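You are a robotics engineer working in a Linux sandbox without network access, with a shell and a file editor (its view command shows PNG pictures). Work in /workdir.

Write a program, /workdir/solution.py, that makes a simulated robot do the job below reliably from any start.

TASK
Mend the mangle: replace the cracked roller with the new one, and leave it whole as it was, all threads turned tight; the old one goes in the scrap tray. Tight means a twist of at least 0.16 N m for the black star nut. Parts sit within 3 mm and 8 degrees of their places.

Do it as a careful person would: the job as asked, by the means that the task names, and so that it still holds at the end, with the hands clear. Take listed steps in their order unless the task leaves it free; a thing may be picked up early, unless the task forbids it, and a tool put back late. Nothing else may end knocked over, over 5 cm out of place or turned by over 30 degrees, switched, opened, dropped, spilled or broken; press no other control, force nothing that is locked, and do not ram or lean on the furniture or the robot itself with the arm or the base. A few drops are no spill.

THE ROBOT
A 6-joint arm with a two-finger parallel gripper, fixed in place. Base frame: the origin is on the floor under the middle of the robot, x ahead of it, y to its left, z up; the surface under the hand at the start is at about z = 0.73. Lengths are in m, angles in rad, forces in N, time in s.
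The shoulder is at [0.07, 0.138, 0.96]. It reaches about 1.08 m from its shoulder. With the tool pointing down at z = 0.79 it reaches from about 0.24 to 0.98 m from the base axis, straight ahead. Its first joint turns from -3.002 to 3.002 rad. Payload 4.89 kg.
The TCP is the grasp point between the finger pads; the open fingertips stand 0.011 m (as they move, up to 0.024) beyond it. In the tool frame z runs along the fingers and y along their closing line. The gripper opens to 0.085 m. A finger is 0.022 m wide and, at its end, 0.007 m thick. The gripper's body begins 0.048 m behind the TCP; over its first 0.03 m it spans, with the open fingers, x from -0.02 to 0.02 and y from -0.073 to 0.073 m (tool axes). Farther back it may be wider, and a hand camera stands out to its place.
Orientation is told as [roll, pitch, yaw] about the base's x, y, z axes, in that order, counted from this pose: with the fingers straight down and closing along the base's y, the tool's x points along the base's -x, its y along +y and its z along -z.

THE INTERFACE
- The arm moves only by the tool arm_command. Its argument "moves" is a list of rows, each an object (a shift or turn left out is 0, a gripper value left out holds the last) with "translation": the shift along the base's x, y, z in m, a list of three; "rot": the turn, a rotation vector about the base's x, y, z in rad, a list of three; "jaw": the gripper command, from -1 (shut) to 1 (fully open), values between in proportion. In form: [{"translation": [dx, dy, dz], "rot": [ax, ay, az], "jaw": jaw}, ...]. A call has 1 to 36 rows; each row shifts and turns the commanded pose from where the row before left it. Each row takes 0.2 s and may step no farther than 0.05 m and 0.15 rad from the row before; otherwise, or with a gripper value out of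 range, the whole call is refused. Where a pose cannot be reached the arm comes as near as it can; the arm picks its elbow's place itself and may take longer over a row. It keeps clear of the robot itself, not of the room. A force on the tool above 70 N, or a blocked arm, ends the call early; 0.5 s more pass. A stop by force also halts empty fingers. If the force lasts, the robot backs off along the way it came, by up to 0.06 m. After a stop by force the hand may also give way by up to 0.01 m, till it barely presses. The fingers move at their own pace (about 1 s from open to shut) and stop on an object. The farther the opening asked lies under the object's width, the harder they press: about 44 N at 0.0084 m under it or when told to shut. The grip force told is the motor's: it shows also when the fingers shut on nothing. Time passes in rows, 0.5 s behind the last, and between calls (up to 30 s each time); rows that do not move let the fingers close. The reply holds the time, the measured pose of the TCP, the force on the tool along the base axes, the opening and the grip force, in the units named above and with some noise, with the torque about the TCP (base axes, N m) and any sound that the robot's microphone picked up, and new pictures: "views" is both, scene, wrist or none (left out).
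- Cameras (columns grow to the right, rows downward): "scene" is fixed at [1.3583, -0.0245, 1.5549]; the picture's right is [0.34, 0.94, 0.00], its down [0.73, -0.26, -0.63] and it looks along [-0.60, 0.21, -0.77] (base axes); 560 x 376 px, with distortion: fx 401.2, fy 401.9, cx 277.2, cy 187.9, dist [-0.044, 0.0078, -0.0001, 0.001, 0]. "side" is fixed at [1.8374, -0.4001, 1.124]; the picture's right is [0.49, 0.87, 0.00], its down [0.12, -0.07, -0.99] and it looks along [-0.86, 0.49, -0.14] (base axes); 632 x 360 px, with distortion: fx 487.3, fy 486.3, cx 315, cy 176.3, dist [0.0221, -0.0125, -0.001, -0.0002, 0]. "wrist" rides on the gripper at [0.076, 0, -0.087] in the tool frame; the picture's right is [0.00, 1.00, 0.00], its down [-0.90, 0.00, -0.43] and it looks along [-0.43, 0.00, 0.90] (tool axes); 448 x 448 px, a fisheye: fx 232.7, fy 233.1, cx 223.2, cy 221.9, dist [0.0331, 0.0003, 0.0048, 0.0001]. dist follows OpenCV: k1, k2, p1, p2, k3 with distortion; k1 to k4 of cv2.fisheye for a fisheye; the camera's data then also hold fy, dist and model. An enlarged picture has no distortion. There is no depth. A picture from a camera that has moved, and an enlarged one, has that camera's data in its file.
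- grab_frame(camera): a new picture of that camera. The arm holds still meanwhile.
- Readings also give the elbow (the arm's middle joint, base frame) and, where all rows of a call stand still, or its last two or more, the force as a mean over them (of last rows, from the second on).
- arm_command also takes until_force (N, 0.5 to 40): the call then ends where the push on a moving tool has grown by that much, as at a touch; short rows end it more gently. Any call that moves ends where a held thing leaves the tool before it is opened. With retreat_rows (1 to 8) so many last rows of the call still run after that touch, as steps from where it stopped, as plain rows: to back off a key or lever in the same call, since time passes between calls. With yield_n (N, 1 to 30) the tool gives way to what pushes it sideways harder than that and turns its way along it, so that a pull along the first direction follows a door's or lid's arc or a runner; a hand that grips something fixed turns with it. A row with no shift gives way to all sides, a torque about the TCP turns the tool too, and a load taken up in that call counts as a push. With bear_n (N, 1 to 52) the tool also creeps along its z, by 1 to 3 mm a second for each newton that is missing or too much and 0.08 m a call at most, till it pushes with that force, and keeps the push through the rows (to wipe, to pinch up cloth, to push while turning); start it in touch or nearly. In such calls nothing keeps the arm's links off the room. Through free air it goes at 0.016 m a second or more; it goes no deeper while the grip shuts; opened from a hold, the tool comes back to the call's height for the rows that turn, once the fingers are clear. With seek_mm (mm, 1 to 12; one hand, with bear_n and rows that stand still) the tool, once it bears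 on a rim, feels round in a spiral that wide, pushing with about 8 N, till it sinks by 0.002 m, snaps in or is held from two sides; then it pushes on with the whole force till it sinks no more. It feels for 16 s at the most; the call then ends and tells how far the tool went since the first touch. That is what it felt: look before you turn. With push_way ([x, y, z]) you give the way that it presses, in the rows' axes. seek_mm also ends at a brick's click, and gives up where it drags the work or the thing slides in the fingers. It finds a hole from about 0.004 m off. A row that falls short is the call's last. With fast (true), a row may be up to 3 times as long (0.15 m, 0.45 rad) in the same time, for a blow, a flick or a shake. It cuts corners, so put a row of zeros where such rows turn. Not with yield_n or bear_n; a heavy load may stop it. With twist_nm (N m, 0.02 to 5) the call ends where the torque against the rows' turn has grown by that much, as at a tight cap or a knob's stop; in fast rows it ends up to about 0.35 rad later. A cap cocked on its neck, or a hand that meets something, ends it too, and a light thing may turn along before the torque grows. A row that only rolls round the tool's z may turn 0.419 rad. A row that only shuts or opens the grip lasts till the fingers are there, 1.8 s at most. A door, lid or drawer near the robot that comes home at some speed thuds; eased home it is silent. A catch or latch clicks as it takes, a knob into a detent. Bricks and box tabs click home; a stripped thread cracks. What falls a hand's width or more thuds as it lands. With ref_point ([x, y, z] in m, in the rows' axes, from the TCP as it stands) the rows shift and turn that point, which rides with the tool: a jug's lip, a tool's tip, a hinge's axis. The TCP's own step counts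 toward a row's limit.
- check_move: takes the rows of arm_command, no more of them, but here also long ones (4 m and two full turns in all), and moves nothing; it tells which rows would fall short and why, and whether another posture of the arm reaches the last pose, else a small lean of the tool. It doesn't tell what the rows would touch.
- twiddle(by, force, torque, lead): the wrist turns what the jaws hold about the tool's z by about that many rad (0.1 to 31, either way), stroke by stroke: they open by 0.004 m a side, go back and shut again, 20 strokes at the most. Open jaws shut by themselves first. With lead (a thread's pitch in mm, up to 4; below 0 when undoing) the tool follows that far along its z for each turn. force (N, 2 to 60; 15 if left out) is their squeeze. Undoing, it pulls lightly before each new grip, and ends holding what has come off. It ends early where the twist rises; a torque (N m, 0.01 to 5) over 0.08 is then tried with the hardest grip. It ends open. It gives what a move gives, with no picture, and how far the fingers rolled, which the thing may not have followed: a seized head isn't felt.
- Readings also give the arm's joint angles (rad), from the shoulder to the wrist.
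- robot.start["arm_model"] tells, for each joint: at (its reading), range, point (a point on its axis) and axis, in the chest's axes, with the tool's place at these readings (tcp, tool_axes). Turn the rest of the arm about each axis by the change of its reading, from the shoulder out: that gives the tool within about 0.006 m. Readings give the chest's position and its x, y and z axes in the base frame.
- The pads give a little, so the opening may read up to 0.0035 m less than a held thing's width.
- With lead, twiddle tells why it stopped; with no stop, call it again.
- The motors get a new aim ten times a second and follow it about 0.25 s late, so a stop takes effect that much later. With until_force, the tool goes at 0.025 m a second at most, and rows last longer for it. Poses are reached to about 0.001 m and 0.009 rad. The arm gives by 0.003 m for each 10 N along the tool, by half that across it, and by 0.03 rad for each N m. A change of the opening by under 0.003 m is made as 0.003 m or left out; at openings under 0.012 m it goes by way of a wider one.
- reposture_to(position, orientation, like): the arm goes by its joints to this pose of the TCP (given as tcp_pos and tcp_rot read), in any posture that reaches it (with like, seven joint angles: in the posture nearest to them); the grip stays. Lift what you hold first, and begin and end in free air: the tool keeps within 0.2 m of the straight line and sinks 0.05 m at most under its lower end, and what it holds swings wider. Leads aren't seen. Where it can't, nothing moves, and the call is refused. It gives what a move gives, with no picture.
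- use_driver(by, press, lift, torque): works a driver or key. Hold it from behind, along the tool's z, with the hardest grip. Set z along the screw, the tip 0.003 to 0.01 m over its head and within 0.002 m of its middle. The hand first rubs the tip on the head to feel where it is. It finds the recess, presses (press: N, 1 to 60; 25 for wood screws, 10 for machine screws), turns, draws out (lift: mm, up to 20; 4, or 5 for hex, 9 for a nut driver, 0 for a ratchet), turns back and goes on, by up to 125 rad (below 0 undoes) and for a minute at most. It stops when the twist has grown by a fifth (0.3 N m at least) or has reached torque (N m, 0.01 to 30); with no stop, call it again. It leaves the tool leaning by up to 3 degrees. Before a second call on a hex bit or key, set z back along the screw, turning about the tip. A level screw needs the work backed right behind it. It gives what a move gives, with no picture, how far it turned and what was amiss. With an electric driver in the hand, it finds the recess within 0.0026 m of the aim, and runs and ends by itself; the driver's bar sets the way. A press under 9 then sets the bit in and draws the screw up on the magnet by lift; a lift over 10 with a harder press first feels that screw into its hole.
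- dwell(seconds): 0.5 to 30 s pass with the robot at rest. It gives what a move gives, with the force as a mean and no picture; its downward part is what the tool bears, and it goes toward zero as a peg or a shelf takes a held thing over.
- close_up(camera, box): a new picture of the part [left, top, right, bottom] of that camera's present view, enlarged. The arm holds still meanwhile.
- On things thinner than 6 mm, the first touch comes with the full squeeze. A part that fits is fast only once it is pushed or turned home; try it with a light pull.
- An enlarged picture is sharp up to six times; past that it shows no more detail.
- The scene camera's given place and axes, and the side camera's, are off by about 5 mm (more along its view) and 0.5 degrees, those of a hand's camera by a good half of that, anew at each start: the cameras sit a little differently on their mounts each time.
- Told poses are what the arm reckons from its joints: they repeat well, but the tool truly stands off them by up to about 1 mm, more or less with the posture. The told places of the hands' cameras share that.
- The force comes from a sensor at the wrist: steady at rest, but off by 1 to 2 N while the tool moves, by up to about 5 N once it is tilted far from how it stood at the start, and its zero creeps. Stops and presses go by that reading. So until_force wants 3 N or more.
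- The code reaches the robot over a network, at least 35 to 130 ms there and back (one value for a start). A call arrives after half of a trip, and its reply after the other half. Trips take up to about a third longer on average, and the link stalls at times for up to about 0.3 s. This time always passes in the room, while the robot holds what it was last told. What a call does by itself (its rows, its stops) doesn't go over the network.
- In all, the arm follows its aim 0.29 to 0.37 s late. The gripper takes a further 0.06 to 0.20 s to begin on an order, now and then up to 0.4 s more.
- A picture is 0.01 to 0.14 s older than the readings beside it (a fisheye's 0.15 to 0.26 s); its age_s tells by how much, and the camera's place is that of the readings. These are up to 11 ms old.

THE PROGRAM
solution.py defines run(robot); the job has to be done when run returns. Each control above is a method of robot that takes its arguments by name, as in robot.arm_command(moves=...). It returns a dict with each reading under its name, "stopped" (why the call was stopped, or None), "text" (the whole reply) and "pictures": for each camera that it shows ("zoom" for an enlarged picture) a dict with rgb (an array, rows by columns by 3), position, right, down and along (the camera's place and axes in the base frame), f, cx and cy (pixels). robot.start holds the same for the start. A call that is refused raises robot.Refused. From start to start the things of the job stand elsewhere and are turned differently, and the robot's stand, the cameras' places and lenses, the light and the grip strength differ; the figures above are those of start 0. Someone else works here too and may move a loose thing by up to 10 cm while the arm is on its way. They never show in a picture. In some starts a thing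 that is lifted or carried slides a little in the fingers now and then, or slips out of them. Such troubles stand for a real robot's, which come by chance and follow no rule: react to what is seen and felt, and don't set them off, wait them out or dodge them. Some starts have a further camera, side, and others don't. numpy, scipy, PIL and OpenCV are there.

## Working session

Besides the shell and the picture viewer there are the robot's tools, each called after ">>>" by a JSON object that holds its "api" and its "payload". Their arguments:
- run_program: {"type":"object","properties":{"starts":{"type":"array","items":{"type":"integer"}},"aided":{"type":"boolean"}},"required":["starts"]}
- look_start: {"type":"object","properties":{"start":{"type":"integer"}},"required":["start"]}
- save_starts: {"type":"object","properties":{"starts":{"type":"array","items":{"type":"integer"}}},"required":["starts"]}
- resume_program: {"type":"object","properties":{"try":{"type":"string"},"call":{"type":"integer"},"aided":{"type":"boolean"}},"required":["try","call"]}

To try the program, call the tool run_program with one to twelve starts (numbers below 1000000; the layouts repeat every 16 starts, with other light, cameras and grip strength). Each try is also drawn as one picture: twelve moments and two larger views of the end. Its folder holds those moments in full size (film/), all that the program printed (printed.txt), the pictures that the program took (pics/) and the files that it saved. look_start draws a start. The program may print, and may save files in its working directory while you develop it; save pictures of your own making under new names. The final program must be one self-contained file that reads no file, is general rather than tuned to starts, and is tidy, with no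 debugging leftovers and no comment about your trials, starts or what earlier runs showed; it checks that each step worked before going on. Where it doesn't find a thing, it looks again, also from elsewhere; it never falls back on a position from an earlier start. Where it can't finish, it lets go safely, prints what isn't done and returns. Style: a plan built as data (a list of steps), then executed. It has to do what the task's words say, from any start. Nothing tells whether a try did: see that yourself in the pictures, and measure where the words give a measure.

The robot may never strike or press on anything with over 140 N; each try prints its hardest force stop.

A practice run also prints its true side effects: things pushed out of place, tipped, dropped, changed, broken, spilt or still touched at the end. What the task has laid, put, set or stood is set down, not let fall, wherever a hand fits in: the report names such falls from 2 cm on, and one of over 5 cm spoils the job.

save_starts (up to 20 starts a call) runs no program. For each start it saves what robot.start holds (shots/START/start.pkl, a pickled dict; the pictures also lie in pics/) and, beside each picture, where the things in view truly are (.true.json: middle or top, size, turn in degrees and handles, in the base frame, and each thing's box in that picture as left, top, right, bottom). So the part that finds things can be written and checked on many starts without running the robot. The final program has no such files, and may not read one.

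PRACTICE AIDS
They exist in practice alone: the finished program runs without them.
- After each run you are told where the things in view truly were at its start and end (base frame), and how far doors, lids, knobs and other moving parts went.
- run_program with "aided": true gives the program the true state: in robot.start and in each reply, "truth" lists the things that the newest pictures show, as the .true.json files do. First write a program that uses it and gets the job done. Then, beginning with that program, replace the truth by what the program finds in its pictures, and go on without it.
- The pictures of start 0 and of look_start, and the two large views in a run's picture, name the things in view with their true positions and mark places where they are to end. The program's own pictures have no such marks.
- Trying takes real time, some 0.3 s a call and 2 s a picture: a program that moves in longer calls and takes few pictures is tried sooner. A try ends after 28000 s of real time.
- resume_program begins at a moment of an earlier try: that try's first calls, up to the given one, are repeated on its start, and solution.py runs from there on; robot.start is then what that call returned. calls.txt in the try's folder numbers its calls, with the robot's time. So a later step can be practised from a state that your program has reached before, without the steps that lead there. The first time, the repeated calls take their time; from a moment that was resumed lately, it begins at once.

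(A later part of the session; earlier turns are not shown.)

```bash
cd /workdir; cat dev/p1_model.py dev/p2_vision.py
```

```text
"""Mends the mangle: takes it apart, scraps the cracked roller, fits the new one and closes it up again.

Things are found by matching their shapes to the pictures. The job itself is the list PLAN at the end.
Lengths are in m, angles in rad. The hand's frame has z up, y along the closing line and the camera at -x.
"""
import copy

import cv2
import numpy as np
from scipy import ndimage
from scipy.spatial import ConvexHull
from scipy.spatial.transform import Rotation

X, Y, Z = np.eye(3)
TABLE = 0.73


# ---------------------------------------------------------------- geometry

def turn(vector):
    return Rotation.from_rotvec(vector).as_matrix()


def rotvec(matrix):
    return Rotation.from_matrix(matrix).as_rotvec()


def norm(v):
    return np.linalg.norm(v, axis=-1)


def unit(v):
    return v / np.maximum(norm(v), 1e-12)[..., None]


def wrap(angle, period=2 * np.pi):
    return (angle + period / 2) % period - period / 2


def ramp(value, low, high):
    return np.clip((value - low) / (high - low), 0, 1)


def swing(a, b):
    """The shortest turn, as a rotation vector, from direction a to direction b."""
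    axis = np.cross(a, b)
    return unit(axis) * np.arctan2(norm(axis), a @ b)


class Pose:
    """A place p with axes R."""

    def __init__(self, p=(0, 0, 0), R=None):
        self.p = np.array(p, float)
        self.R = np.eye(3) if R is None else np.array(R, float)

    @staticmethod
    def flat(p, yaw):
        return Pose(p, turn(yaw * Z))

    @property
    def lean(self):
        return swing(Z, self.R[:, 2])

    @property
    def yaw(self):
        level = turn(-self.lean) @ self.R
        return np.arctan2(level[1, 0], level[0, 0])

    def __call__(self, points):
        return np.asarray(points) @ self.R.T + self.p

    def __mul__(self, other):
        return Pose(self(other.p), self.R @ other.R)

    def __add__(self, shift):
        return Pose(self.p + shift, self.R)

    def inv(self):
        return Pose(-self.R.T @ self.p, self.R.T)

    def nudged(self, change):
        """Shifted by change[:3] and turned by change[3:], both in its own axes."""
        return self * Pose(change[:3], turn(change[3:]))

    def at_height(self, z):
        return Pose([self.p[0], self.p[1], z], self.R)


def circle(centre, axis, radius, n=24):
    axis = unit(np.array(axis, float))
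    u = unit(np.cross(Y if abs(axis[1]) < 0.9 else X, axis))
    angles = np.arange(n)[:, None] * 2 * np.pi / n
    return np.array(centre) + np.reshape(radius, (-1, 1)) * (np.cos(angles) * u + np.sin(angles) * np.cross(axis, u))


class Shape:
    """A rigid thing made of coloured convex pieces: what it hides and which edges it shows."""

    def __init__(self, spacing=0.002):
        self.spacing = spacing
        self.pieces, self.rods = [], []
        self.corners, self.points, self.tangents = np.zeros((3, 0, 3))

    def spread(self, a, b):
        n = max(1, round(norm(b - a) / self.spacing))
        return a + (np.arange(n)[:, None] + 0.5) / n * (b - a)

    def line(self, a, b):
        points = self.spread(a, b)
        self.points = np.vstack([self.points, points])
        self.tangents = np.vstack([self.tangents, np.tile(unit(b - a), (len(points), 1))])

    def loop(self, corners):
        for a, b in zip(corners, np.roll(corners, -1, 0)):
            self.line(a, b)
        return self

    def piece(self, corners, colour=None):
        self.pieces.append((np.unique(ConvexHull(corners).equations.round(6), axis=0), colour))
        self.corners = np.vstack([self.corners, corners])
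        return self

    def prism(self, outline, lift, colour=None, edges=True):
        outline = np.array(outline, float)
        if edges:
            self.loop(outline).loop(outline + lift)
            for corner in outline:
                self.line(corner, corner + lift)
        return self.piece(np.vstack([outline, outline + lift]), colour)

    def box(self, xs, ys, zs, colour=None, edges=True):
        foot = [(xs[i], ys[j], zs[0]) for i, j in ((0, 0), (1, 0), (1, 1), (0, 1))]
        return self.prism(foot, (zs[1] - zs[0]) * Z, colour, edges)

    def rod(self, a, b, radius, colour=None, rims=(0, 1), edges=True):
        ends = np.array([a, b], float)
        circles = [circle(end, ends[1] - ends[0], radius) for end in ends]
        if edges:
            self.rods.append((*ends, radius))
            for k in rims:
                self.loop(circles[k])
        return self.piece(np.vstack(circles), colour)

    def joined(self, others):
        """One shape of this one and of (shape, pose) pairs."""
        whole = Shape(self.spacing)
        for shape, pose in [(self, Pose())] + list(others):
            whole.corners = np.vstack([whole.corners, pose(shape.corners)])
            whole.points = np.vstack([whole.points, pose(shape.points)])
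            whole.tangents = np.vstack([whole.tangents, shape.tangents @ pose.R.T])
            whole.rods += [(pose(a), pose(b), radius) for a, b, radius in shape.rods]
            for planes, colour in shape.pieces:
                normals = planes[:, :3] @ pose.R.T
                whole.pieces.append((np.c_[normals, planes[:, 3] - normals @ pose.p], colour))
        return whole

    def edges(self, eye):
        """Edge points and their directions, with the outlines of the round pieces as seen from eye."""
        points, tangents = [self.points], [self.tangents]
        for a, b, radius in self.rods:
            axis, spine = unit(b - a), self.spread(a, b)
            out = (eye - a) - ((eye - a) @ axis) * axis
            cos = radius / max(norm(out), radius)
            for side in (-1, 1):
                points.append(spine + radius * (cos * unit(out) + side * np.sqrt(1 - cos ** 2) * np.cross(axis, unit(out))))
                tangents.append(np.tile(axis, (len(spine), 1)))
        return np.vstack(points), np.vstack(tangents)

    def hits(self, eye, points, slack=0.0):
        """For each piece, at which share of the way from eye to each point it is met (inf: not at all)."""
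        shares = []
        for planes, _ in self.pieces:
            rate = (points - eye) @ planes[:, :3].T
            rate[np.abs(rate) < 1e-12] = 1e-12
            crossing = -(planes[:, :3] @ eye + planes[:, 3] + slack) / rate
            enter = np.maximum(np.where(rate < 0, crossing, 0).max(1), 0)
            leave = np.minimum(np.where(rate > 0, crossing, 1).min(1), 1)
            shares.append(np.where(enter < leave, enter, np.inf))
        return np.array(shares)

    def hides(self, eye, points):
        return np.isfinite(self.hits(eye, points, 0.0003)).any(0)

    def gap(self, points):
        """About how near the nearest of the points comes."""
        return min((points @ planes[:, :3].T + planes[:, 3]).max(1).min() for planes, _ in self.pieces)


def both(value):
    return -value, value


# ---------------------------------------------------------------- the mangle's parts and the hand

STUD_X, STUD_TOP, CHEEK_X = 0.12, 0.1296, 0.095
PITCH = 0.00125
FREE_RUN = 0.008  # a nut rests on the start of its thread this far above its seat


def frame_shape():
    """The frame; its origin is on the table under the bar's middle. Room for the crank is kept at both ends."""
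    shape = Shape(0.003).box(both(0.1341), both(0.0541), (0, 0.0123), 'green')
    cheek = ((0.0107, 0.0123), (0.0428, 0.0123), (0.0225, 0.08), (0.0145, 0.08), (0.0107, 0.0747))
    for end in (-1, 1):
        for side in (-1, 1):
            shape.prism([(end * 0.0882, side * y, z) for y, z in cheek], end * 0.0138 * X, 'green')
        shape.box(sorted((end * 0.088, end * 0.128)), both(0.011), (0.0123, 0.047), 'green', edges=False)
        shape.rod((end * STUD_X, 0, 0.05), (end * STUD_X, 0, STUD_TOP - 0.001), 0.0039, rims=())
        shape.loop(circle((end * STUD_X, 0, STUD_TOP), Z, 0.003))
        shape.rod((end * 0.138, 0, 0.03), (end * 0.148, 0, 0.03), 0.028, edges=False)
        shape.rod((end * 0.148, 0, 0.03), (end * 0.18, 0, 0.03), 0.02, edges=False)
    return shape.rod((-0.08, 0, 0.0294), (0.08, 0, 0.0294), 0.015, 'cream')


def bar_shape():
    shape = Shape().box(both(0.1351), both(0.014), both(0.006), 'wood')
    for end in (-1, 1):
        shape.loop(circle((end * STUD_X, 0, 0.006), Z, 0.0045))
    return shape


def nut_shape():
    radii = 0.01386 + 0.00113 * np.cos(np.arange(48) * np.pi / 4)
    shape = Shape().rod(-0.008 * Z, 0.008 * Z, 0.0128, 'black', edges=False)
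    for face in (-0.008 * Z, 0.008 * Z):
        shape.loop(circle(face, Z, radii, 48)).loop(circle(face, Z, radii[::2] * 0.328))
    return shape


def block_shape():
    shape = Shape(0.001).box(both(0.0077), both(0.01), (-0.013, 0.0126), 'wood')
    for end in (-1, 1):
        shape.box(sorted((end * 0.0077, end * 0.0116)), both(0.016), (-0.0062, 0.0126), 'wood')
    return shape


def roller_shape(colour):
    shape = Shape().rod(-0.0799 * X, 0.0799 * X, 0.0148, colour)
    for end in (-X, X):
        shape.rod(0.0799 * end, 0.0868 * end, 0.0123, rims=(1,)).rod(0.0868 * end, 0.1036 * end, 0.0091, 'wood', rims=(1,))
    return shape


def tray_shape():
    shape = Shape(0.004).box(both(0.12), both(0.045), (0, 0.004), 'pale', edges=False)
    arc = np.radians([0, 30, 60, 90])
    for radius in (0.0115, 0.015):
        shape.loop(np.array([(sx * 0.11 + radius * np.cos(a), sy * 0.035 + radius * np.sin(a), 0.03)
                             for k, (sx, sy) in enumerate(((1, 1), (-1, 1), (-1, -1), (1, -1))) for a in arc + k * np.pi / 2]))
    shape.corners = np.vstack([shape.corners, shape.points])
    return shape


def fingertip(width):
    """How far the fingertips stand below the TCP at this opening."""
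    return np.interp(width, [0.0, 0.03, 0.05, 0.07, 0.085], [0.024, 0.023, 0.021, 0.0163, 0.011])


def hand_shape(width, camera=False):
    tip, half = -fingertip(width), width / 2
    shape = Shape().box(both(0.03), both(0.045), (0.054, 0.16), edges=False)
    if camera:
        shape.box((-0.105, -0.03), both(0.025), (0.06, 0.13), edges=False)
    link = [(half + 0.002, tip + 0.034), (half + 0.034, tip + 0.034), (0.075, 0.07), (0.06, 0.1), (0.004, 0.1), (0.004, 0.07)]
    for side in (-1, 1):
        shape.box(both(0.0125), sorted((side * (half - 0.0003), side * (half + 0.011))), (tip - 0.0015, tip + 0.04), edges=False)
        shape.prism([(-0.021, side * y, z) for y, z in link], 0.042 * X, edges=False)
    return shape


FRAME, BAR, NUT, BLOCK, TRAY = frame_shape(), bar_shape(), nut_shape(), block_shape(), tray_shape()
OLD_ROLLER, NEW_ROLLER = roller_shape('wood'), roller_shape('cream')
CRADLE = Shape(0.003).box(both(0.115), both(0.035), (0, 0.005), 'sage')


# ---------------------------------------------------------------- pictures

class View:
    """One picture with its camera. fix corrects the camera's told place; blockers are (shape, pose) pairs in the way."""

    def __init__(self, picture, fix=np.zeros(6), blockers=()):
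        self.rgb = cv2.GaussianBlur(np.asarray(picture['rgb'], np.float32), (0, 0), 0.8)
        axes = np.array([picture['right'], picture['down'], picture['along']]).T
        self.told = Pose(picture['position'], Rotation.from_matrix(axes).as_matrix())
        self.camera = self.told.nudged(fix)
        self.focal = np.array([picture['f'], picture.get('fy', picture['f'])])
        self.centre = np.array([picture['cx'], picture['cy']])
        self.dist = picture.get('dist')
        self.fisheye = picture.get('model') == 'fisheye'
        self.blockers = list(blockers)
        self.grey = np.array([100.0, 102.0, 104.0])

    def correct(self, fix):
        self.camera = self.told.nudged(fix)

    def past(self, blockers):
        """The same view with more things in the way."""
        view = copy.copy(self)
        view.blockers = self.blockers + list(blockers)
        return view

    def project(self, points, camera=None):
        v = (camera or self.camera).inv()(points)
        if self.fisheye:
            out = np.maximum(np.hypot(v[..., 0], v[..., 1]), 1e-9)
            angle = np.minimum(np.arctan2(out, v[..., 2]), 1.5)
            xy = v[..., :2] * (angle * np.polyval([*self.dist[::-1], 1], angle ** 2) / out)[..., None]
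        else:
            xy = np.clip(v[..., :2] / np.maximum(v[..., 2:], 1e-3), -1.5, 1.5)
            if self.dist is not None:
                k1, k2, p1, p2, k3 = self.dist
                x, y = xy[..., 0], xy[..., 1]
                s = x * x + y * y
                gain = np.polyval([k3, k2, k1, 1], s)
                xy = np.stack([x * gain + 2 * p1 * x * y + p2 * (s + 2 * x * x),
                               y * gain + p1 * (s + 2 * y * y) + 2 * p2 * x * y], -1)
        return xy * self.focal + self.centre

    def sees(self, points, others=()):
        uv = self.project(points)
        size = np.array(self.rgb.shape[1::-1])
        seen = ((uv >= 2) & (uv <= size - 3)).all(-1)
        if self.fisheye:
            seen &= norm(uv - self.centre) < 0.56 * size[0]
        for shape, pose in list(others) + self.blockers:
            if seen.any():
                seen[seen] = ~shape.hides(pose.inv()(self.camera.p), pose.inv()(points[seen]))
        return seen

    def sample(self, uv):
        uv = np.asarray(uv, np.float32).reshape(len(uv), -1, 2)
        return cv2.remap(self.rgb, uv[..., 0], uv[..., 1], cv2.INTER_LINEAR, borderMode=cv2.BORDER_REPLICATE)

    def balance(self, table_points, others=()):
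        """Takes the bare table's colour as the measure for all colours in this picture."""
        seen = table_points[self.sees(table_points, others)]
        if len(seen) >= 10:
            self.grey = np.median(self.sample(self.project(seen))[:, 0], axis=0)

    def likeness(self, rgb, colour):
        """How well pixels suit a named colour, from 0 to 1."""
        red, green, blue = np.moveaxis(np.log((rgb + 8) / (self.grey + 8)), -1, 0).astype(np.float32)
        warm, verdant, light = red - blue, green - (red + blue) / 2, (red + green + blue) / 3
        neutral = ramp(np.hypot(warm / 1.8, verdant), 0.13, 0.07)
        if colour == 'green':
            return ramp(verdant, 0.08, 0.2) * ramp(green - red, 0.08, 0.2)
        if colour == 'wood':
            return ramp(warm, 0.35, 0.55) * ramp(green - red, 0.0, -0.1)
        if colour == 'cream':
            return ramp(light, 0.1, 0.4) * ramp(warm, 0.0, 0.12) * ramp(warm, 0.65, 0.5)
        if colour == 'sage':
            return ramp(verdant, 0.04, 0.09) * ramp(light, -0.3, 0.0)
        if colour == 'black':
            return ramp(light, 0.15, -0.5) * ramp(np.hypot(warm / 1.8, verdant), 0.3, 0.15)
        if colour == 'pale':
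            return ramp(light, -0.2, 0.3) * ramp(np.hypot(warm / 1.8, verdant), 0.25, 0.15)
        return neutral * ramp(light, -1.4, -0.9) * ramp(light, 0.75, 0.5)

    def top_view(self, grid, z):
        """The picture laid out on a level grid at height z, and where on it there is something to see."""
        points = np.dstack([grid, np.full(grid.shape[:2], z)])
        coarse = points[::3, ::3]
        seen = self.sees(coarse.reshape(-1, 3)).reshape(coarse.shape[:2])
        seen = ndimage.binary_erosion(seen, border_value=1).repeat(3, 0).repeat(3, 1)[:len(grid), :grid.shape[1]]
        return self.sample(self.project(points)), seen

    def trace(self, shape, pose, reach, others=()):
        """For each visible edge point of the shape: the picture's edge within reach (m) of it, and how clear it is."""
        points, tangents = shape.edges(pose.inv()(self.camera.p))
        world = pose(points)
        uv = self.project(world)
        along = (self.project(world + 1e-4 * tangents @ pose.R.T) - uv) / 1e-4
        scale = self.focal[0] / norm(world - self.camera.p)
        keep = self.sees(world, [(shape, pose)] + list(others)) & (norm(along) > 0.25 * scale)
        if keep.sum() < 8:
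            return None
        uv, along, scale = uv[keep], unit(along[keep]), scale[keep]
        across = along[:, ::-1] * [1, -1]
        span = np.maximum(reach * scale, 1.5)
        steps = np.arange(-np.ceil(span.max()) - 1.5, np.ceil(span.max()) + 1.6, 0.5)
        line = uv[:, None] + steps[:, None] * across[:, None]
        profile = sum(self.sample(line + k * along[:, None]) for k in (-1.2, 0, 1.2)) / 3
        slope = norm(profile[:, 2:] - profile[:, :-2]) / np.sqrt(profile[:, 1:-1].mean(2) / 100 + 0.15)
        before, peak, after = slope[:, :-2], slope[:, 1:-1], slope[:, 2:]
        offset = steps[2:-2] + 0.25 * (after - before) / np.maximum(2 * peak - before - after, 1e-6)
        clear = peak ** 2 / (peak ** 2 + 36)
        merit = np.where((peak >= before) & (peak > after) & (np.abs(offset) <= span[:, None]),
                         clear * np.sqrt(peak) * np.exp(-1.5 * np.minimum(offset / span[:, None], 9) ** 2), 0)
        best = np.arange(len(uv)), merit.argmax(1)
        shift = np.where(merit[best] > 0, offset[best], 0)
        return dict(points=points[keep], across=across, found=uv + shift[:, None] * across, shift=shift,
                    clear=np.where(merit[best] > 0, clear[best], 0), span=span, lengthwise=np.abs(tangents[keep, 0]) > 0.7)

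    def agreement(self, shape, pose, others=(), strict=True):
        """The share of the shape's visible edges that the picture bears out; if strict, both along and across the shape."""
        edges = self.trace(shape, pose, 0.001, others)
        if edges is None:
            return 0.0
        borne = edges['clear'] * np.exp(-(edges['shift'] / edges['span']) ** 2)
        kinds = (borne[edges['lengthwise']], borne[~edges['lengthwise']]) if strict else (borne,)
        return float(min(kind.sum() / max(len(kind), 12) for kind in kinds))


ON_TABLE = np.array([0.02, 0.02, 1e-5, 1e-5, 1e-5, 0.2])


def fit(views, shape, pose, slack=ON_TABLE, reach=0.004, others=(), fix=None):
    """Moves a shape, by about slack at most, till its edges lie on those in the views.

    others are (shape, pose) pairs that move with it and may hide it. Given the hand camera's
    correction fix, it refines that as well. Returns the pose and the correction.
    """
    free = 6 if fix is None else 12
    x = np.r_[np.zeros(6), np.zeros(6) if fix is None else fix]
    prior = 1 / np.r_[slack, [0.003] * 3, [0.008] * 3][:free] ** 2
    for span in np.r_[np.geomspace(reach, 0.0008, 6), 0.0008, 0.0008]:
        now = pose.nudged(x[:6])
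        rows, misses, weights, scales = [], [], [], []
        for view in views:
            if fix is not None:
                view.correct(x[6:])
            edges = view.trace(shape, now, span, [(other, now * place) for other, place in others])
            if edges is None:
                continue

            def miss(y, view=view, edges=edges):
                camera = view.camera if fix is None else view.told.nudged(y[6:])
                uv = view.project(pose.nudged(y[:6])(edges['points']), camera)
                return ((uv - edges['found']) * edges['across']).sum(1)

            misses.append(miss(x))
            rows.append(np.stack([(miss(x + 1e-6 * e) - misses[-1]) / 1e-6 for e in np.eye(12)[:free]], 1))
            weights.append(edges['clear'])
            scales.append(edges['span'] / 2)
        if not rows:
            break
        J, r, w, scale = np.vstack(rows), *map(np.concatenate, (misses, weights, scales))
        step = np.zeros(free)
        for _ in range(6):
            weighted = J.T * (0.1 * w / (1 + ((r + J @ step) / scale) ** 2) / scale ** 2)
            step = -np.linalg.solve(weighted @ J + np.diag(prior), weighted @ r + prior * x[:free])
        x[:free] += step
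    return pose.nudged(x[:6]), x[6:]


def level_grid(centre, radius, cell):
    steps = np.arange(-round(radius / cell), round(radius / cell) + 1) * cell
    return np.dstack(np.meshgrid(centre[0] + steps, centre[1] + steps, indexing='ij'))


def thin(items, count):
    return items[np.unique(np.linspace(0, len(items) - 1, count).astype(int))] if len(items) else items


def stencil(shape, cell):
    """What the shape shows from above: rows of (feature, point, weight), where a feature is 'edge' or a colour."""
    eye = 50 * Z
    points, tangents = shape.edges(eye)
    shown = thin(np.flatnonzero(~shape.hides(eye, points) & (np.abs(tangents[:, 2]) < 0.3)), 110)
    marks = [('edge', points[k], np.exp(2j * np.arctan2(tangents[k, 0], -tangents[k, 1])) / len(shown)) for k in shown]
    size = np.abs(shape.corners[:, :2]).max()
    grid = level_grid((0, 0), size * 1.1 + 5 * cell + 0.006, max(cell, size / 40))
    floor = np.dstack([grid, np.full(grid.shape[:2], shape.corners[:, 2].min())]).reshape(-1, 3)
    shares = shape.hits(eye, floor - 0.001 * Z)
    covered = np.isfinite(shares).any(0)
    colours = np.array([colour or '' for _, colour in shape.pieces])[shares.argmin(0)]
    painted = np.unique(colours[covered & (colours != '')])
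    for colour in painted:
        own = thin(np.flatnonzero(covered & (colours == colour)), 37)
        marks += [(colour, eye + shares[:, k].min() * (floor[k] - eye), 0.6 / len(own) / len(painted)) for k in own]
    gap = ndimage.distance_transform_edt(~covered.reshape(grid.shape[:2])).ravel() * max(cell, size / 40)
    ring = thin(np.flatnonzero((gap > 0.1 * size + cell) & (gap <= 0.1 * size + 4 * cell + 0.004)), 37)
    return marks + [('table', floor[k], 0.4 / len(ring)) for k in ring]


def search(view, shape, z, centre, radius, cell, yaws, allowed=None, count=4):
    """The likeliest level poses of a shape with its origin at height z and at an allowed place, as (score, pose) pairs."""
    marks = stencil(shape, cell)
    rim = int(max(norm(point[:2]) for _, point, _ in marks) / cell) + 2
    grid = level_grid(centre, radius + rim * cell, cell)
    layer = max(2 * cell, 0.003)
    top = max(point[2] for _, point, _ in marks)
    marks = [(feature, round((top - point[2]) / layer), point, weight) for feature, point, weight in marks]
    pictures = {level: view.top_view(grid, z + top - level * layer) for level in {mark[1] for mark in marks}}
    maps = {}
    for feature, level in {mark[:2] for mark in marks}:
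        rgb, seen = pictures[level]
        if feature == 'edge':
            slope = (cv2.Sobel(rgb, -1, 0, 1) + 1j * cv2.Sobel(rgb, -1, 1, 0)) / 8
            double = (slope ** 2).sum(2) / (rgb.mean(2) / 100 + 0.15)
            maps[feature, level] = (double / (np.abs(double) + 16) * seen).astype(np.complex64)
        else:
            maps[feature, level] = np.where(seen, view.likeness(rgb, feature), 0.3).astype(np.float32)
    n = len(grid) - 2 * rim
    best, best_yaw = np.full((n, n), -np.inf), np.zeros((n, n))
    for yaw in yaws:
        score, spin = np.zeros((n, n), np.float32), turn(yaw * Z)
        for feature, level, point, weight in marks:
            i, j = np.round(spin[:2] @ point / cell).astype(int) + rim
            patch = maps[feature, level][i:i + n, j:j + n]
            score += (patch * np.complex64(np.conj(weight * np.exp(2j * yaw)))).real if feature == 'edge' else patch * weight
        best_yaw[score > best] = yaw
        best = np.maximum(best, score)
    peaks = best == ndimage.maximum_filter(best, 2 * max(3, rim // 3) + 1)
    peaks = np.argwhere(peaks & allowed(grid[rim:-rim, rim:-rim]) if allowed else peaks)
    peaks = sorted(map(tuple, peaks), key=lambda k: -best[k])[:count]
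    return [(float(best[i, j]), Pose.flat([*grid[i + rim, j + rim], z], best_yaw[i, j])) for i, j in peaks]
```

```bash
cd /workdir; cat dev/p3_arm.py; sed -n 1,290p dev/p4_job.py
```

```text
# ---------------------------------------------------------------- the arm

SHOULDER = np.array([0.06, 0.0, 0.96])
LONGEST = 0.805  # the most that the arm is stretched, from shoulder to wrist
SPIN = 2.8  # how far the wrist is rolled to either side
TRAVEL = 0.905  # at this height the hand and its load clear the mangle


class Trouble(Exception):
    """Something did not work out; the step is tried anew."""


def posture(hand):
    """The way that the arm points and how far it is stretched when the hand has this pose."""
    wrist = hand(0.242 * Z) - SHOULDER
    heading = np.arctan2(wrist[1], wrist[0]) - np.arcsin(min(0.134 / norm(wrist[:2]), 1))
    side = turn(heading * Z) @ Y
    return heading, norm(wrist - 0.134 * side - 0.1 * unit(np.cross(side, hand.R[:, 2])))


def spin_of(hand):
    return wrap(posture(hand)[0] - hand.yaw)


def upright(place, spin):
    return Pose.flat(place, posture(Pose(place))[0] - spin)


def within_reach(hand, pivot=None):
    """The hand's pose, leaned outward about pivot as little as the arm's length needs."""
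    pivot = Pose(hand.p if pivot is None else pivot)
    side = turn(posture(hand)[0] * Z) @ Y
    for angle in np.arange(0, 0.6, 0.01):
        leaned = Pose(pivot.p, turn(-angle * side)) * pivot.inv() * hand
        if posture(leaned)[1] <= LONGEST:
            return leaned
    raise Trouble('the place is out of reach')


def outward(place):
    return unit((place - SHOULDER) * [1, 1, 0])


def radius_of(place):
    return norm(place[..., :2] - SHOULDER[:2])


class Arm:
    """Moves the hand to poses. hand is its measured pose, aim the pose that it was last sent to."""

    def __init__(self, robot):
        self.robot = robot
        self.read(robot.start)
        self.aim = self.hand

    def read(self, reply):
        self.hand = Pose(reply['tcp_pos'], Rotation.from_euler('xyz', reply['tcp_rot']).as_matrix())
        self.width, self.spin = reply['gripper_width'], reply['joint angles'][-1]
        self.force, self.twist = np.array(reply['wrist_force']), reply['moment'][2]
        self.stopped = reply['stopped']

    def send(self, rows, **options):
        """Runs rows and tells whether all of them ran."""
        for first in range(0, len(rows), 36):
            batch = rows[first:first + 36]
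            self.reply = self.robot.arm_command(moves=batch, **options)
            self.read(self.reply)
            for row in batch:
                self.aim = Pose(self.aim.p + row.get('translation', 0), turn(row.get('rot', 0 * Z)) @ self.aim.R)
            if self.stopped:
                self.aim = self.hand
                return False
        return True

    def rows(self, poses, step, swivel=0.14):
        rows, last = [], self.aim
        for pose in poses:
            shift, spin = pose.p - last.p, rotvec(pose.R @ last.R.T)
            count = int(np.ceil(max(norm(shift) / step, norm(spin) / swivel, 1e-6)))
            rows += [dict(translation=(shift / count).tolist(), rot=(spin / count).tolist())] * count
            last = pose
        return rows

    def go(self, *poses, step=0.04):
        """Moves through free air."""
        if not self.send(self.rows(poses, step)):
            raise Trouble(f'the arm was stopped ({self.stopped})')
        miss = np.r_[self.hand.p - self.aim.p, rotvec(self.hand.R @ self.aim.R.T)]
        share = 0.3 if norm(miss[:3]) < 0.003 and norm(miss[3:]) < 0.03 else 1
        self.aim = Pose(self.aim.p + share * miss[:3], turn(share * miss[3:]) @ self.aim.R)

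    def travel(self, goal, height=TRAVEL):
        """Goes up, across and down to goal, with the wrist kept inside its range."""
        start, path = self.aim, []
        spins = self.spin, spin_of(goal)
        if norm((goal.p - start.p)[:2]) > 0.008 or abs(spins[1] - spins[0]) > 0.08:
            a, b = (pose.at_height(max(pose.p[2], height)) for pose in (start, goal))
            swivel = posture(b)[0] - spins[1] - posture(a)[0] + spins[0]
            count = int(np.ceil(max(norm(b.p - a.p) / 0.038, abs(swivel) / 0.125, 1)))
            for share in np.linspace(0, 1, count + 1)[int(start.p[2] >= height - 0.002):]:
                place = Pose(a.p + share * (b.p - a.p), turn(a.lean + share * (b.lean - a.lean)))
                path.append(within_reach(place * Pose.flat(0 * Z, posture(place)[0] - np.interp(share, (0, 1), spins))))
        self.go(*path, *([] if path and goal.p[2] >= height else [goal]))

    def feel(self, goal, force=6, step=0.003):
        """Creeps toward goal and tells whether it met something on the way."""
        return not self.send(self.rows([goal], step), until_force=force)

    def rise(self, height=TRAVEL):
        if self.aim.p[2] < height:
            self.go(within_reach(self.aim.at_height(height)))

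    def jaws(self, width):
        self.send([dict(jaw=float(np.clip(width / 0.0425 - 1, -1, 1)))])

    def roll(self, spin, lead=0.0, step=0.4, **options):
        """Rolls the wrist to spin, following a thread of this lead, and tells whether it got there."""
        angle = self.spin - spin
        count = int(np.ceil(max(abs(angle) / step, 1e-6)))
        row = dict(rot=(self.aim.R[:, 2] * angle / count).tolist(), translation=[0, 0, lead * angle / count / (2 * np.pi)])
        return self.send([row] * count, **options)

    def picture(self):
        self.send([dict(translation=[0, 0, 0])], views='wrist')
        return self.reply['pictures']['wrist']


# ---------------------------------------------------------------- the things and where they are

SEEN = 0.35  # the least agreement at which a thing counts as seen
CELL = 0.005  # of the table's map
HIGH = 1.06  # the hand's height for an overview


class Thing:
    """Something on the table. heights: where its origin may lie over the table; period: the turn that leaves it alike."""

    def __init__(self, name, shape, heights=(0.0,), period=np.pi, slack=ON_TABLE):
        self.name, self.shape, self.heights, self.period, self.slack = name, shape, heights, period, slack
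        self.size = np.abs(shape.corners).max()
        self.phases = np.arange(4) * period / 4 if shape is NUT else [0]
        self.pose, self.seated = None, False

    def alike(self, pose):
        return [pose * Pose.flat(0 * Z, yaw) for yaw in np.arange(0, 6.28, self.period)]

    def off(self, a, b):
        """How far its ends lie apart in two poses."""
        return norm(a.p - b.p) + self.size * (norm(a.lean - b.lean) + (self.shape is not NUT) * abs(wrap(a.yaw - b.yaw, np.pi)))


class Part(Thing):
    """seat: its place in the frame; grip: the TCP from its middle; depth: how far it is lifted to come clear."""

    def __init__(self, name, shape, heights, seat, grip, width, depth, period=np.pi):
        super().__init__(name, shape, heights, period, np.array([0.01, 0.01, 0.001, 0.03, 0.03, 0.2]))
        self.seat, self.grip, self.width, self.depth = Pose(seat), np.array(grip), width, depth
        self.seated = shape is not NEW_ROLLER


class Workplace:
    """Keeps track of the things and of the free table by the cameras."""

    def __init__(self, robot):
        self.robot, self.arm = robot, Arm(robot)
        self.frame, self.tray, self.cradle = Thing('mangle', FRAME), Thing('scrap tray', TRAY), Thing('cradle', CRADLE)
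        self.bar = Part('spring bar', BAR, (0.006,), (0, 0, 0.102), (-0.012, 0, 0.02), 0.028, 0.039)
        self.old, self.new = (Part(name, shape, heights, (0, 0, 0.06), (0, 0, 0.0135), 0.0296, 0.037) for name, shape, heights in
                              (('cracked roller', OLD_ROLLER, (0.015, 0.019)), ('new roller', NEW_ROLLER, (0.027, 0.015))))
        ends = (('first', -1), ('second', 1))
        self.blocks = [Part(f'{name} block', BLOCK, (0.013,), (end * CHEEK_X, 0, 0.0826), (0, 0, 0.0265), 0.032, 0.017) for name, end in ends]
        self.nuts = [Part(f'{name} nut', NUT, (0.008,), (end * STUD_X, 0, 0.1158), (0, 0, 0.019), 0.0296, 0.027, np.pi / 3) for name, end in ends]
        self.parts = [self.bar, self.old, self.new, *self.blocks, *self.nuts]
        self.things = {thing.name: thing for thing in (self.frame, self.tray, self.cradle, *self.parts)}
        self.held = self.hold = None
        self.fix = np.zeros(6)
        self.grid = self.table = self.home = None
        self.far_views = [View(robot.start['pictures']['wrist'], blockers=[(hand_shape(self.arm.width), self.arm.hand)])]

    def known(self, *without):
        return [(thing.shape, thing.pose) for thing in self.things.values() if thing.pose and thing not in without]

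    def mangle(self):
        return [self.frame] + [part for part in self.parts if part.seated]

    def riders(self):
        return [(part.shape, self.frame.pose.inv() * part.pose if part.pose else part.seat) for part in self.mangle()[1:]]

    def put(self, thing, pose):
        """Notes a thing's pose, and that of what goes with it."""
        if thing is self.frame:
            for part, (_, place) in zip(self.mangle()[1:], self.riders()):
                part.pose = pose * place
        elif thing is self.new and not thing.seated and abs(pose.p[2] - TABLE - thing.heights[0]) < 0.004:
            self.cradle.pose = Pose.flat(pose.at_height(TABLE).p, pose.yaw)
        thing.pose = pose

    def look(self):
        """A view from the hand's camera; it also tells how the held part lies in the fingers."""
        view = View(self.arm.picture(), self.fix, [(hand_shape(self.arm.width), self.arm.hand)])
        self.mind_grip()
        self.balance(view)
        if self.held:
            self.see_held(view)
        return view

    def balance(self, view):
        bare = circle(self.frame.pose.p, Z, 0.16, 60)[:, :2] if self.table is None else self.grid[::4, ::4][self.table[::4, ::4]]
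        view.balance(np.c_[bare, np.full(len(bare), TABLE)], self.known())

    def mind_grip(self):
        """Follows the held part with the hand, and notices when it is gone."""
        part = self.held
        if part:
            part.pose = self.arm.hand * self.hold
            if self.arm.width < part.width - 0.005:
                self.held = None
                part.pose = Pose.flat(part.pose.at_height(TABLE + part.heights[-1]).p, part.pose.yaw)
                raise Trouble(f'the {part.name} has slipped out')

    def see_held(self, view):
        part, hand = self.held, self.arm.hand
        slides = [(0, 0, 0)] + [(x, z, pitch) for x in (0, -0.005, 0.005, -0.01, 0.01) for z in (0, -0.005) for pitch in (0, -0.15, 0.15)]
        found = []
        for x, z, pitch in slides:
            slack = np.array([0.004, 0.0005, 0.004, 0.01, 0.1, 0.01]) if found else np.array([0.001, 0.0005, 0.0005, 0.01, 0.02, 0.01])
            slack[5] += 0.2 * (part.shape is NUT)
            for phase in part.phases:
                lie = Pose(R=self.hold.R @ turn(phase * Z))
                shape = Shape().joined([(part.shape, lie)])
                pose, _ = fit([view], shape, hand * Pose(self.hold.p + [x, 0, z], turn(pitch * Y)), slack)
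                found.append((view.agreement(shape, pose), pose * lie))
            score, pose = max(found, key=lambda match: match[0])
            if score > SEEN + 0.15:
                break
        if score < SEEN:
            raise Trouble(f'the {part.name} is not seen in the fingers')
        part.pose, self.hold = pose, hand.inv() * pose

    def match(self, views, thing, guess, reach):
        """The thing's pose fitted from a guess, and its score: of several views, two must bear it out."""
        riders = self.riders() if thing is self.frame else []
        pose, _ = fit(views, thing.shape, guess, thing.slack * ([0.1, 0.1, 1, 1, 1, 1] if thing.seated else 1), reach, riders)
        if any(other is not thing and other.shape is thing.shape and other.pose and norm(other.pose.p - pose.p) < 0.02 for other in self.parts):
            return 0.0, pose
        riders = [(shape, pose * place) for shape, place in riders]
        return sorted(view.agreement(thing.shape, pose, riders, not thing.seated) for view in views)[-2:][0], pose

    def guesses(self, view, thing, centre, radius):
        shape = thing.shape.joined(self.riders()) if thing is self.frame else thing.shape
        cell = np.clip(thing.size / 40, 0.0015, 0.004) * (2 if radius > 0.3 else 1)
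        yaws = np.linspace(0, thing.period, int(thing.period / min(1.6 * cell / thing.size, 0.2)), endpoint=False)
        allowed = None if self.table is None else self.on_table
        return [guess for height in thing.heights for guess in search(view, shape, TABLE + height, centre, radius, cell, yaws, allowed)]

    def spot(self, views, thing, radius=0.15):
        """Matches a thing where it was last, or else within radius of there, and tells whether it was seen."""
        if thing.seated and not self.spot(views, self.frame, radius):
            return False
        last = (self.frame.pose * thing.seat).at_height(thing.pose.p[2]) if thing.seated else thing.pose
        views = [view.past(self.known(*(self.mangle() if thing is self.frame else [thing]))) for view in views]
        found = [self.match(views, thing, last * Pose.flat(0 * Z, phase), 0.004) for phase in thing.phases] if last else []
        if not thing.seated and not any(score > SEEN + 0.15 for score, _ in found):
            guesses = [guess for view in views for guess in self.guesses(view, thing, (last or self.frame.pose).p, radius)]
            found += [self.match(views, thing, guess, 0.008) for _, guess in sorted(guesses, key=lambda guess: -guess[0])[:10]]
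        score, pose = max(found, key=lambda match: match[0], default=(0, None))
        if score >= SEEN:
            self.put(thing, min(thing.alike(pose), key=lambda twin: abs(wrap(twin.yaw - (last or pose).yaw))))
        return score >= SEEN

    def overviews(self, place):
        """Views to all sides from high over a place."""
        views = []
        for spin in np.copysign(2.1, self.arm.spin) * np.array([1, 0, -1]):
            self.arm.travel(within_reach(upright([*place[:2], HIGH], spin)))
            views.append(self.look())
        return views

    def sweep(self, thing):
        """Looks for a lost thing from high over the mangle, then from over the middle of the table on either side."""
        middle = self.room([])(self.grid)
        places = self.grid[(middle > 0.75 * middle.max()) & (np.abs(radius_of(self.grid) - 0.64) < 0.2)]
        stands, views = [self.frame.pose.p[:2]], []
        for _ in range(3):
            views += self.overviews(stands[-1])
            if self.spot(views, thing, 0.55):
                return
            if len(places):
                stands.append(places[np.min([norm(places - stand) for stand in stands], 0).argmax()])
        raise Trouble(f'the {thing.name} is not to be found')

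    def find(self, thing, stand):
        """Goes to the pose stand(), which depends on the thing, till the thing is seen where that pose assumes it."""
        for _ in range(4):
            before = thing.pose
            self.arm.travel(stand())
            if not self.spot([self.look()], thing):
                self.sweep(thing)
            elif thing.off(before, thing.pose) < 0.008:
                return
        raise Trouble(f'the {thing.name} is not seen from near by')

    def covered(self, things, margin=0.0):
        """The map's cells under these (shape, pose) pairs."""
        cells = np.zeros(self.grid.shape[:2], np.uint8)
        for shape, pose in things:
            corners = np.round((pose(shape.corners)[:, 1::-1] - self.grid[0, 0, ::-1]) / CELL).astype(np.int32)
            cv2.fillConvexPoly(cells, cv2.convexHull(corners), 1)
        return ndimage.distance_transform_edt(cells == 0) * CELL <= margin if things else cells > 0

    def map_table(self, views):
        """Notes the plain table round the mangle, with that under the known things."""
        self.grid = level_grid(self.frame.pose.p, 0.7, CELL)
        votes = 0
        for view in views:
            rgb, seen = view.past(self.known()).top_view(self.grid, TABLE)
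            slope = norm(np.dstack(np.gradient(np.log(rgb + 8), axis=(0, 1))))
            plain = (view.likeness(rgb, 'table') > 0.5) & (slope < 0.12)
            votes = votes + np.where(plain, 1, -1) * (seen & (norm(self.grid - view.camera.p[:2]) < 0.65))
        bare = (votes > 0) | self.covered(self.known(), 0.02) | (votes == 0) & self.covered(self.known(), 0.05)
        patches, _ = ndimage.label(ndimage.binary_opening(bare, iterations=2))
        self.table = patches == patches[len(patches) // 2, len(patches) // 2]

    def on_table(self, places):
        planes = ConvexHull(self.grid[self.table]).equations
        return (places @ planes[:, :2].T + planes[:, 2]).max(-1) < 0.02

    def room(self, things):
        """A function that tells how far points are from these things and from the table's edge."""
        distance = ndimage.distance_transform_edt(np.pad(self.table & ~self.covered(things), 1)) * CELL

        def clearance(points):
            cells = np.clip(np.round((points[..., :2] - self.grid[0, 0]) / CELL).astype(int) + 1, 0, len(distance) - 1)
            return distance[cells[..., 0], cells[..., 1]]
        return clearance

    def gap(self, hand, part):
        """How near the open hand in this pose comes to anything but the part."""
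        others = [(shape, pose) for shape, pose in self.known(part, *self.mangle() * part.seated) if norm((pose.p - hand.p)[:2]) < 0.35]
        points = [pose(np.vstack([shape.corners, shape.edges(Z)[0]])) for shape, pose in others]
        return hand_shape(part.width + 0.018, camera=True).gap(hand.inv()(np.vstack(points))) if points else 1.0

    def handiest(self, hands, part, spin=None):
        """Of these poses of the hand, the one that has room and takes the least turning."""
        def cost(hand):
            own = spin_of(hand)
            return (abs(own - (self.arm.spin if spin is None else spin)) + 0.5 * abs(own) * (spin is None) + 100 * (abs(own) > SPIN)
                    + 500 * max(0.008 - self.gap(hand, part), 0) + 500 * max(posture(hand)[1] - LONGEST, 0))
        return min(hands, key=cost)


# ---------------------------------------------------------------- the steps

TIGHT = 0.3  # N m, well over what counts as tight


class Job(Workplace):

    def find_mangle(self):
        """Takes hints from the fixed cameras and checks them with the hand's, from a safe distance."""
        arm, start, hints = self.arm, self.robot.start, []
        for name, picture in start['pictures'].items():
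            if name != 'wrist':
                hints += self.guesses(View(picture), self.frame, SHOULDER + 0.3 * X, 1.0)[:2 if name == 'scene' else 1]
        places = [pose.p for _, pose in sorted(hints, key=lambda hint: -hint[0]) if 0.3 < radius_of(pose.p) < 1.1]
        places += [SHOULDER + turn(angle * Z) @ outward(arm.hand.p) * 0.7 for angle in (0, -0.6, 0.6, -1.2, 1.2)]
        height, inner = max(start['tcp_pos'][2], 1.02), radius_of(np.array(start['tcp_pos']))
        for place in places:
            spin = np.copysign(1.57, arm.spin)
            for radius, z in ((inner, height), (max(radius_of(place) - 0.25, 0.4), 1.02)):
                arm.travel(upright((SHOULDER + radius * outward(place)) * [1, 1, 0] + z * Z, spin))
            self.put(self.frame, Pose.flat([*place[:2], TABLE], 0))
            self.far_views.append(self.look())
            if self.spot(self.far_views[-1:], self.frame, 0.3):
                for view in self.far_views:
                    self.balance(view)
                return
        raise Trouble('the mangle is not to be found')

    def survey(self):
        """Looks at the mangle from all round: that corrects the hand camera's told place and shows the free table."""
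        views = self.overviews(self.frame.pose.p)
        for spin, end in zip(np.copysign(0.8, self.arm.spin) * np.array([3, 1, -1, -3]), (-1, 1, -1, 1)):
            place = self.frame.pose([0.06 * end, 0, TRAVEL - TABLE])
            self.arm.travel(within_reach(upright(place - max(radius_of(place) - 0.88, 0) * outward(place), spin)))
            views.append(self.look())
        places = [self.frame.pose.p for view in views if self.spot([view], self.frame)]
        if len(places) < 5:
            raise Trouble('the mangle is not seen from all round')
        pose, fix = fit(views, FRAME.joined(self.riders()), Pose(np.mean(places, 0), self.frame.pose.R), reach=0.012, fix=self.fix)
        pose, fix = fit(views, FRAME, pose, reach=0.003, others=self.riders(), fix=fix)
        self.put(self.frame, pose)
        if sum(view.agreement(FRAME, pose, self.known(self.frame)) < SEEN for view in views) > 1:
            raise Trouble('the views of the mangle do not agree')
        self.fix, self.home = fix, pose
        for view in self.far_views:
            view.correct(fix)
        self.map_table(self.far_views + views)
        for thing in (self.new, self.tray):
            if not self.spot(self.far_views + views[:3], thing, 0.55):
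                self.sweep(thing)
        self.map_table(self.far_views + views)

    def grasp(self, part, spin=None, grip=None):
        """Looks at a part and shuts the fingers on it."""
        arm = self.arm

        def hand():
            place = part.pose.p
            if part.shape is NUT and part.seated:
                return upright((self.frame.pose * part.seat).at_height(place[2]).p + part.grip, arm.spin)
            hands = [pose * Pose(part.grip if grip is None else grip) for pose in part.alike(Pose.flat(place, part.pose.yaw))]
            return self.handiest([within_reach(pose, place) for pose in hands], part, spin)

        arm.jaws(part.width + 0.018)
```

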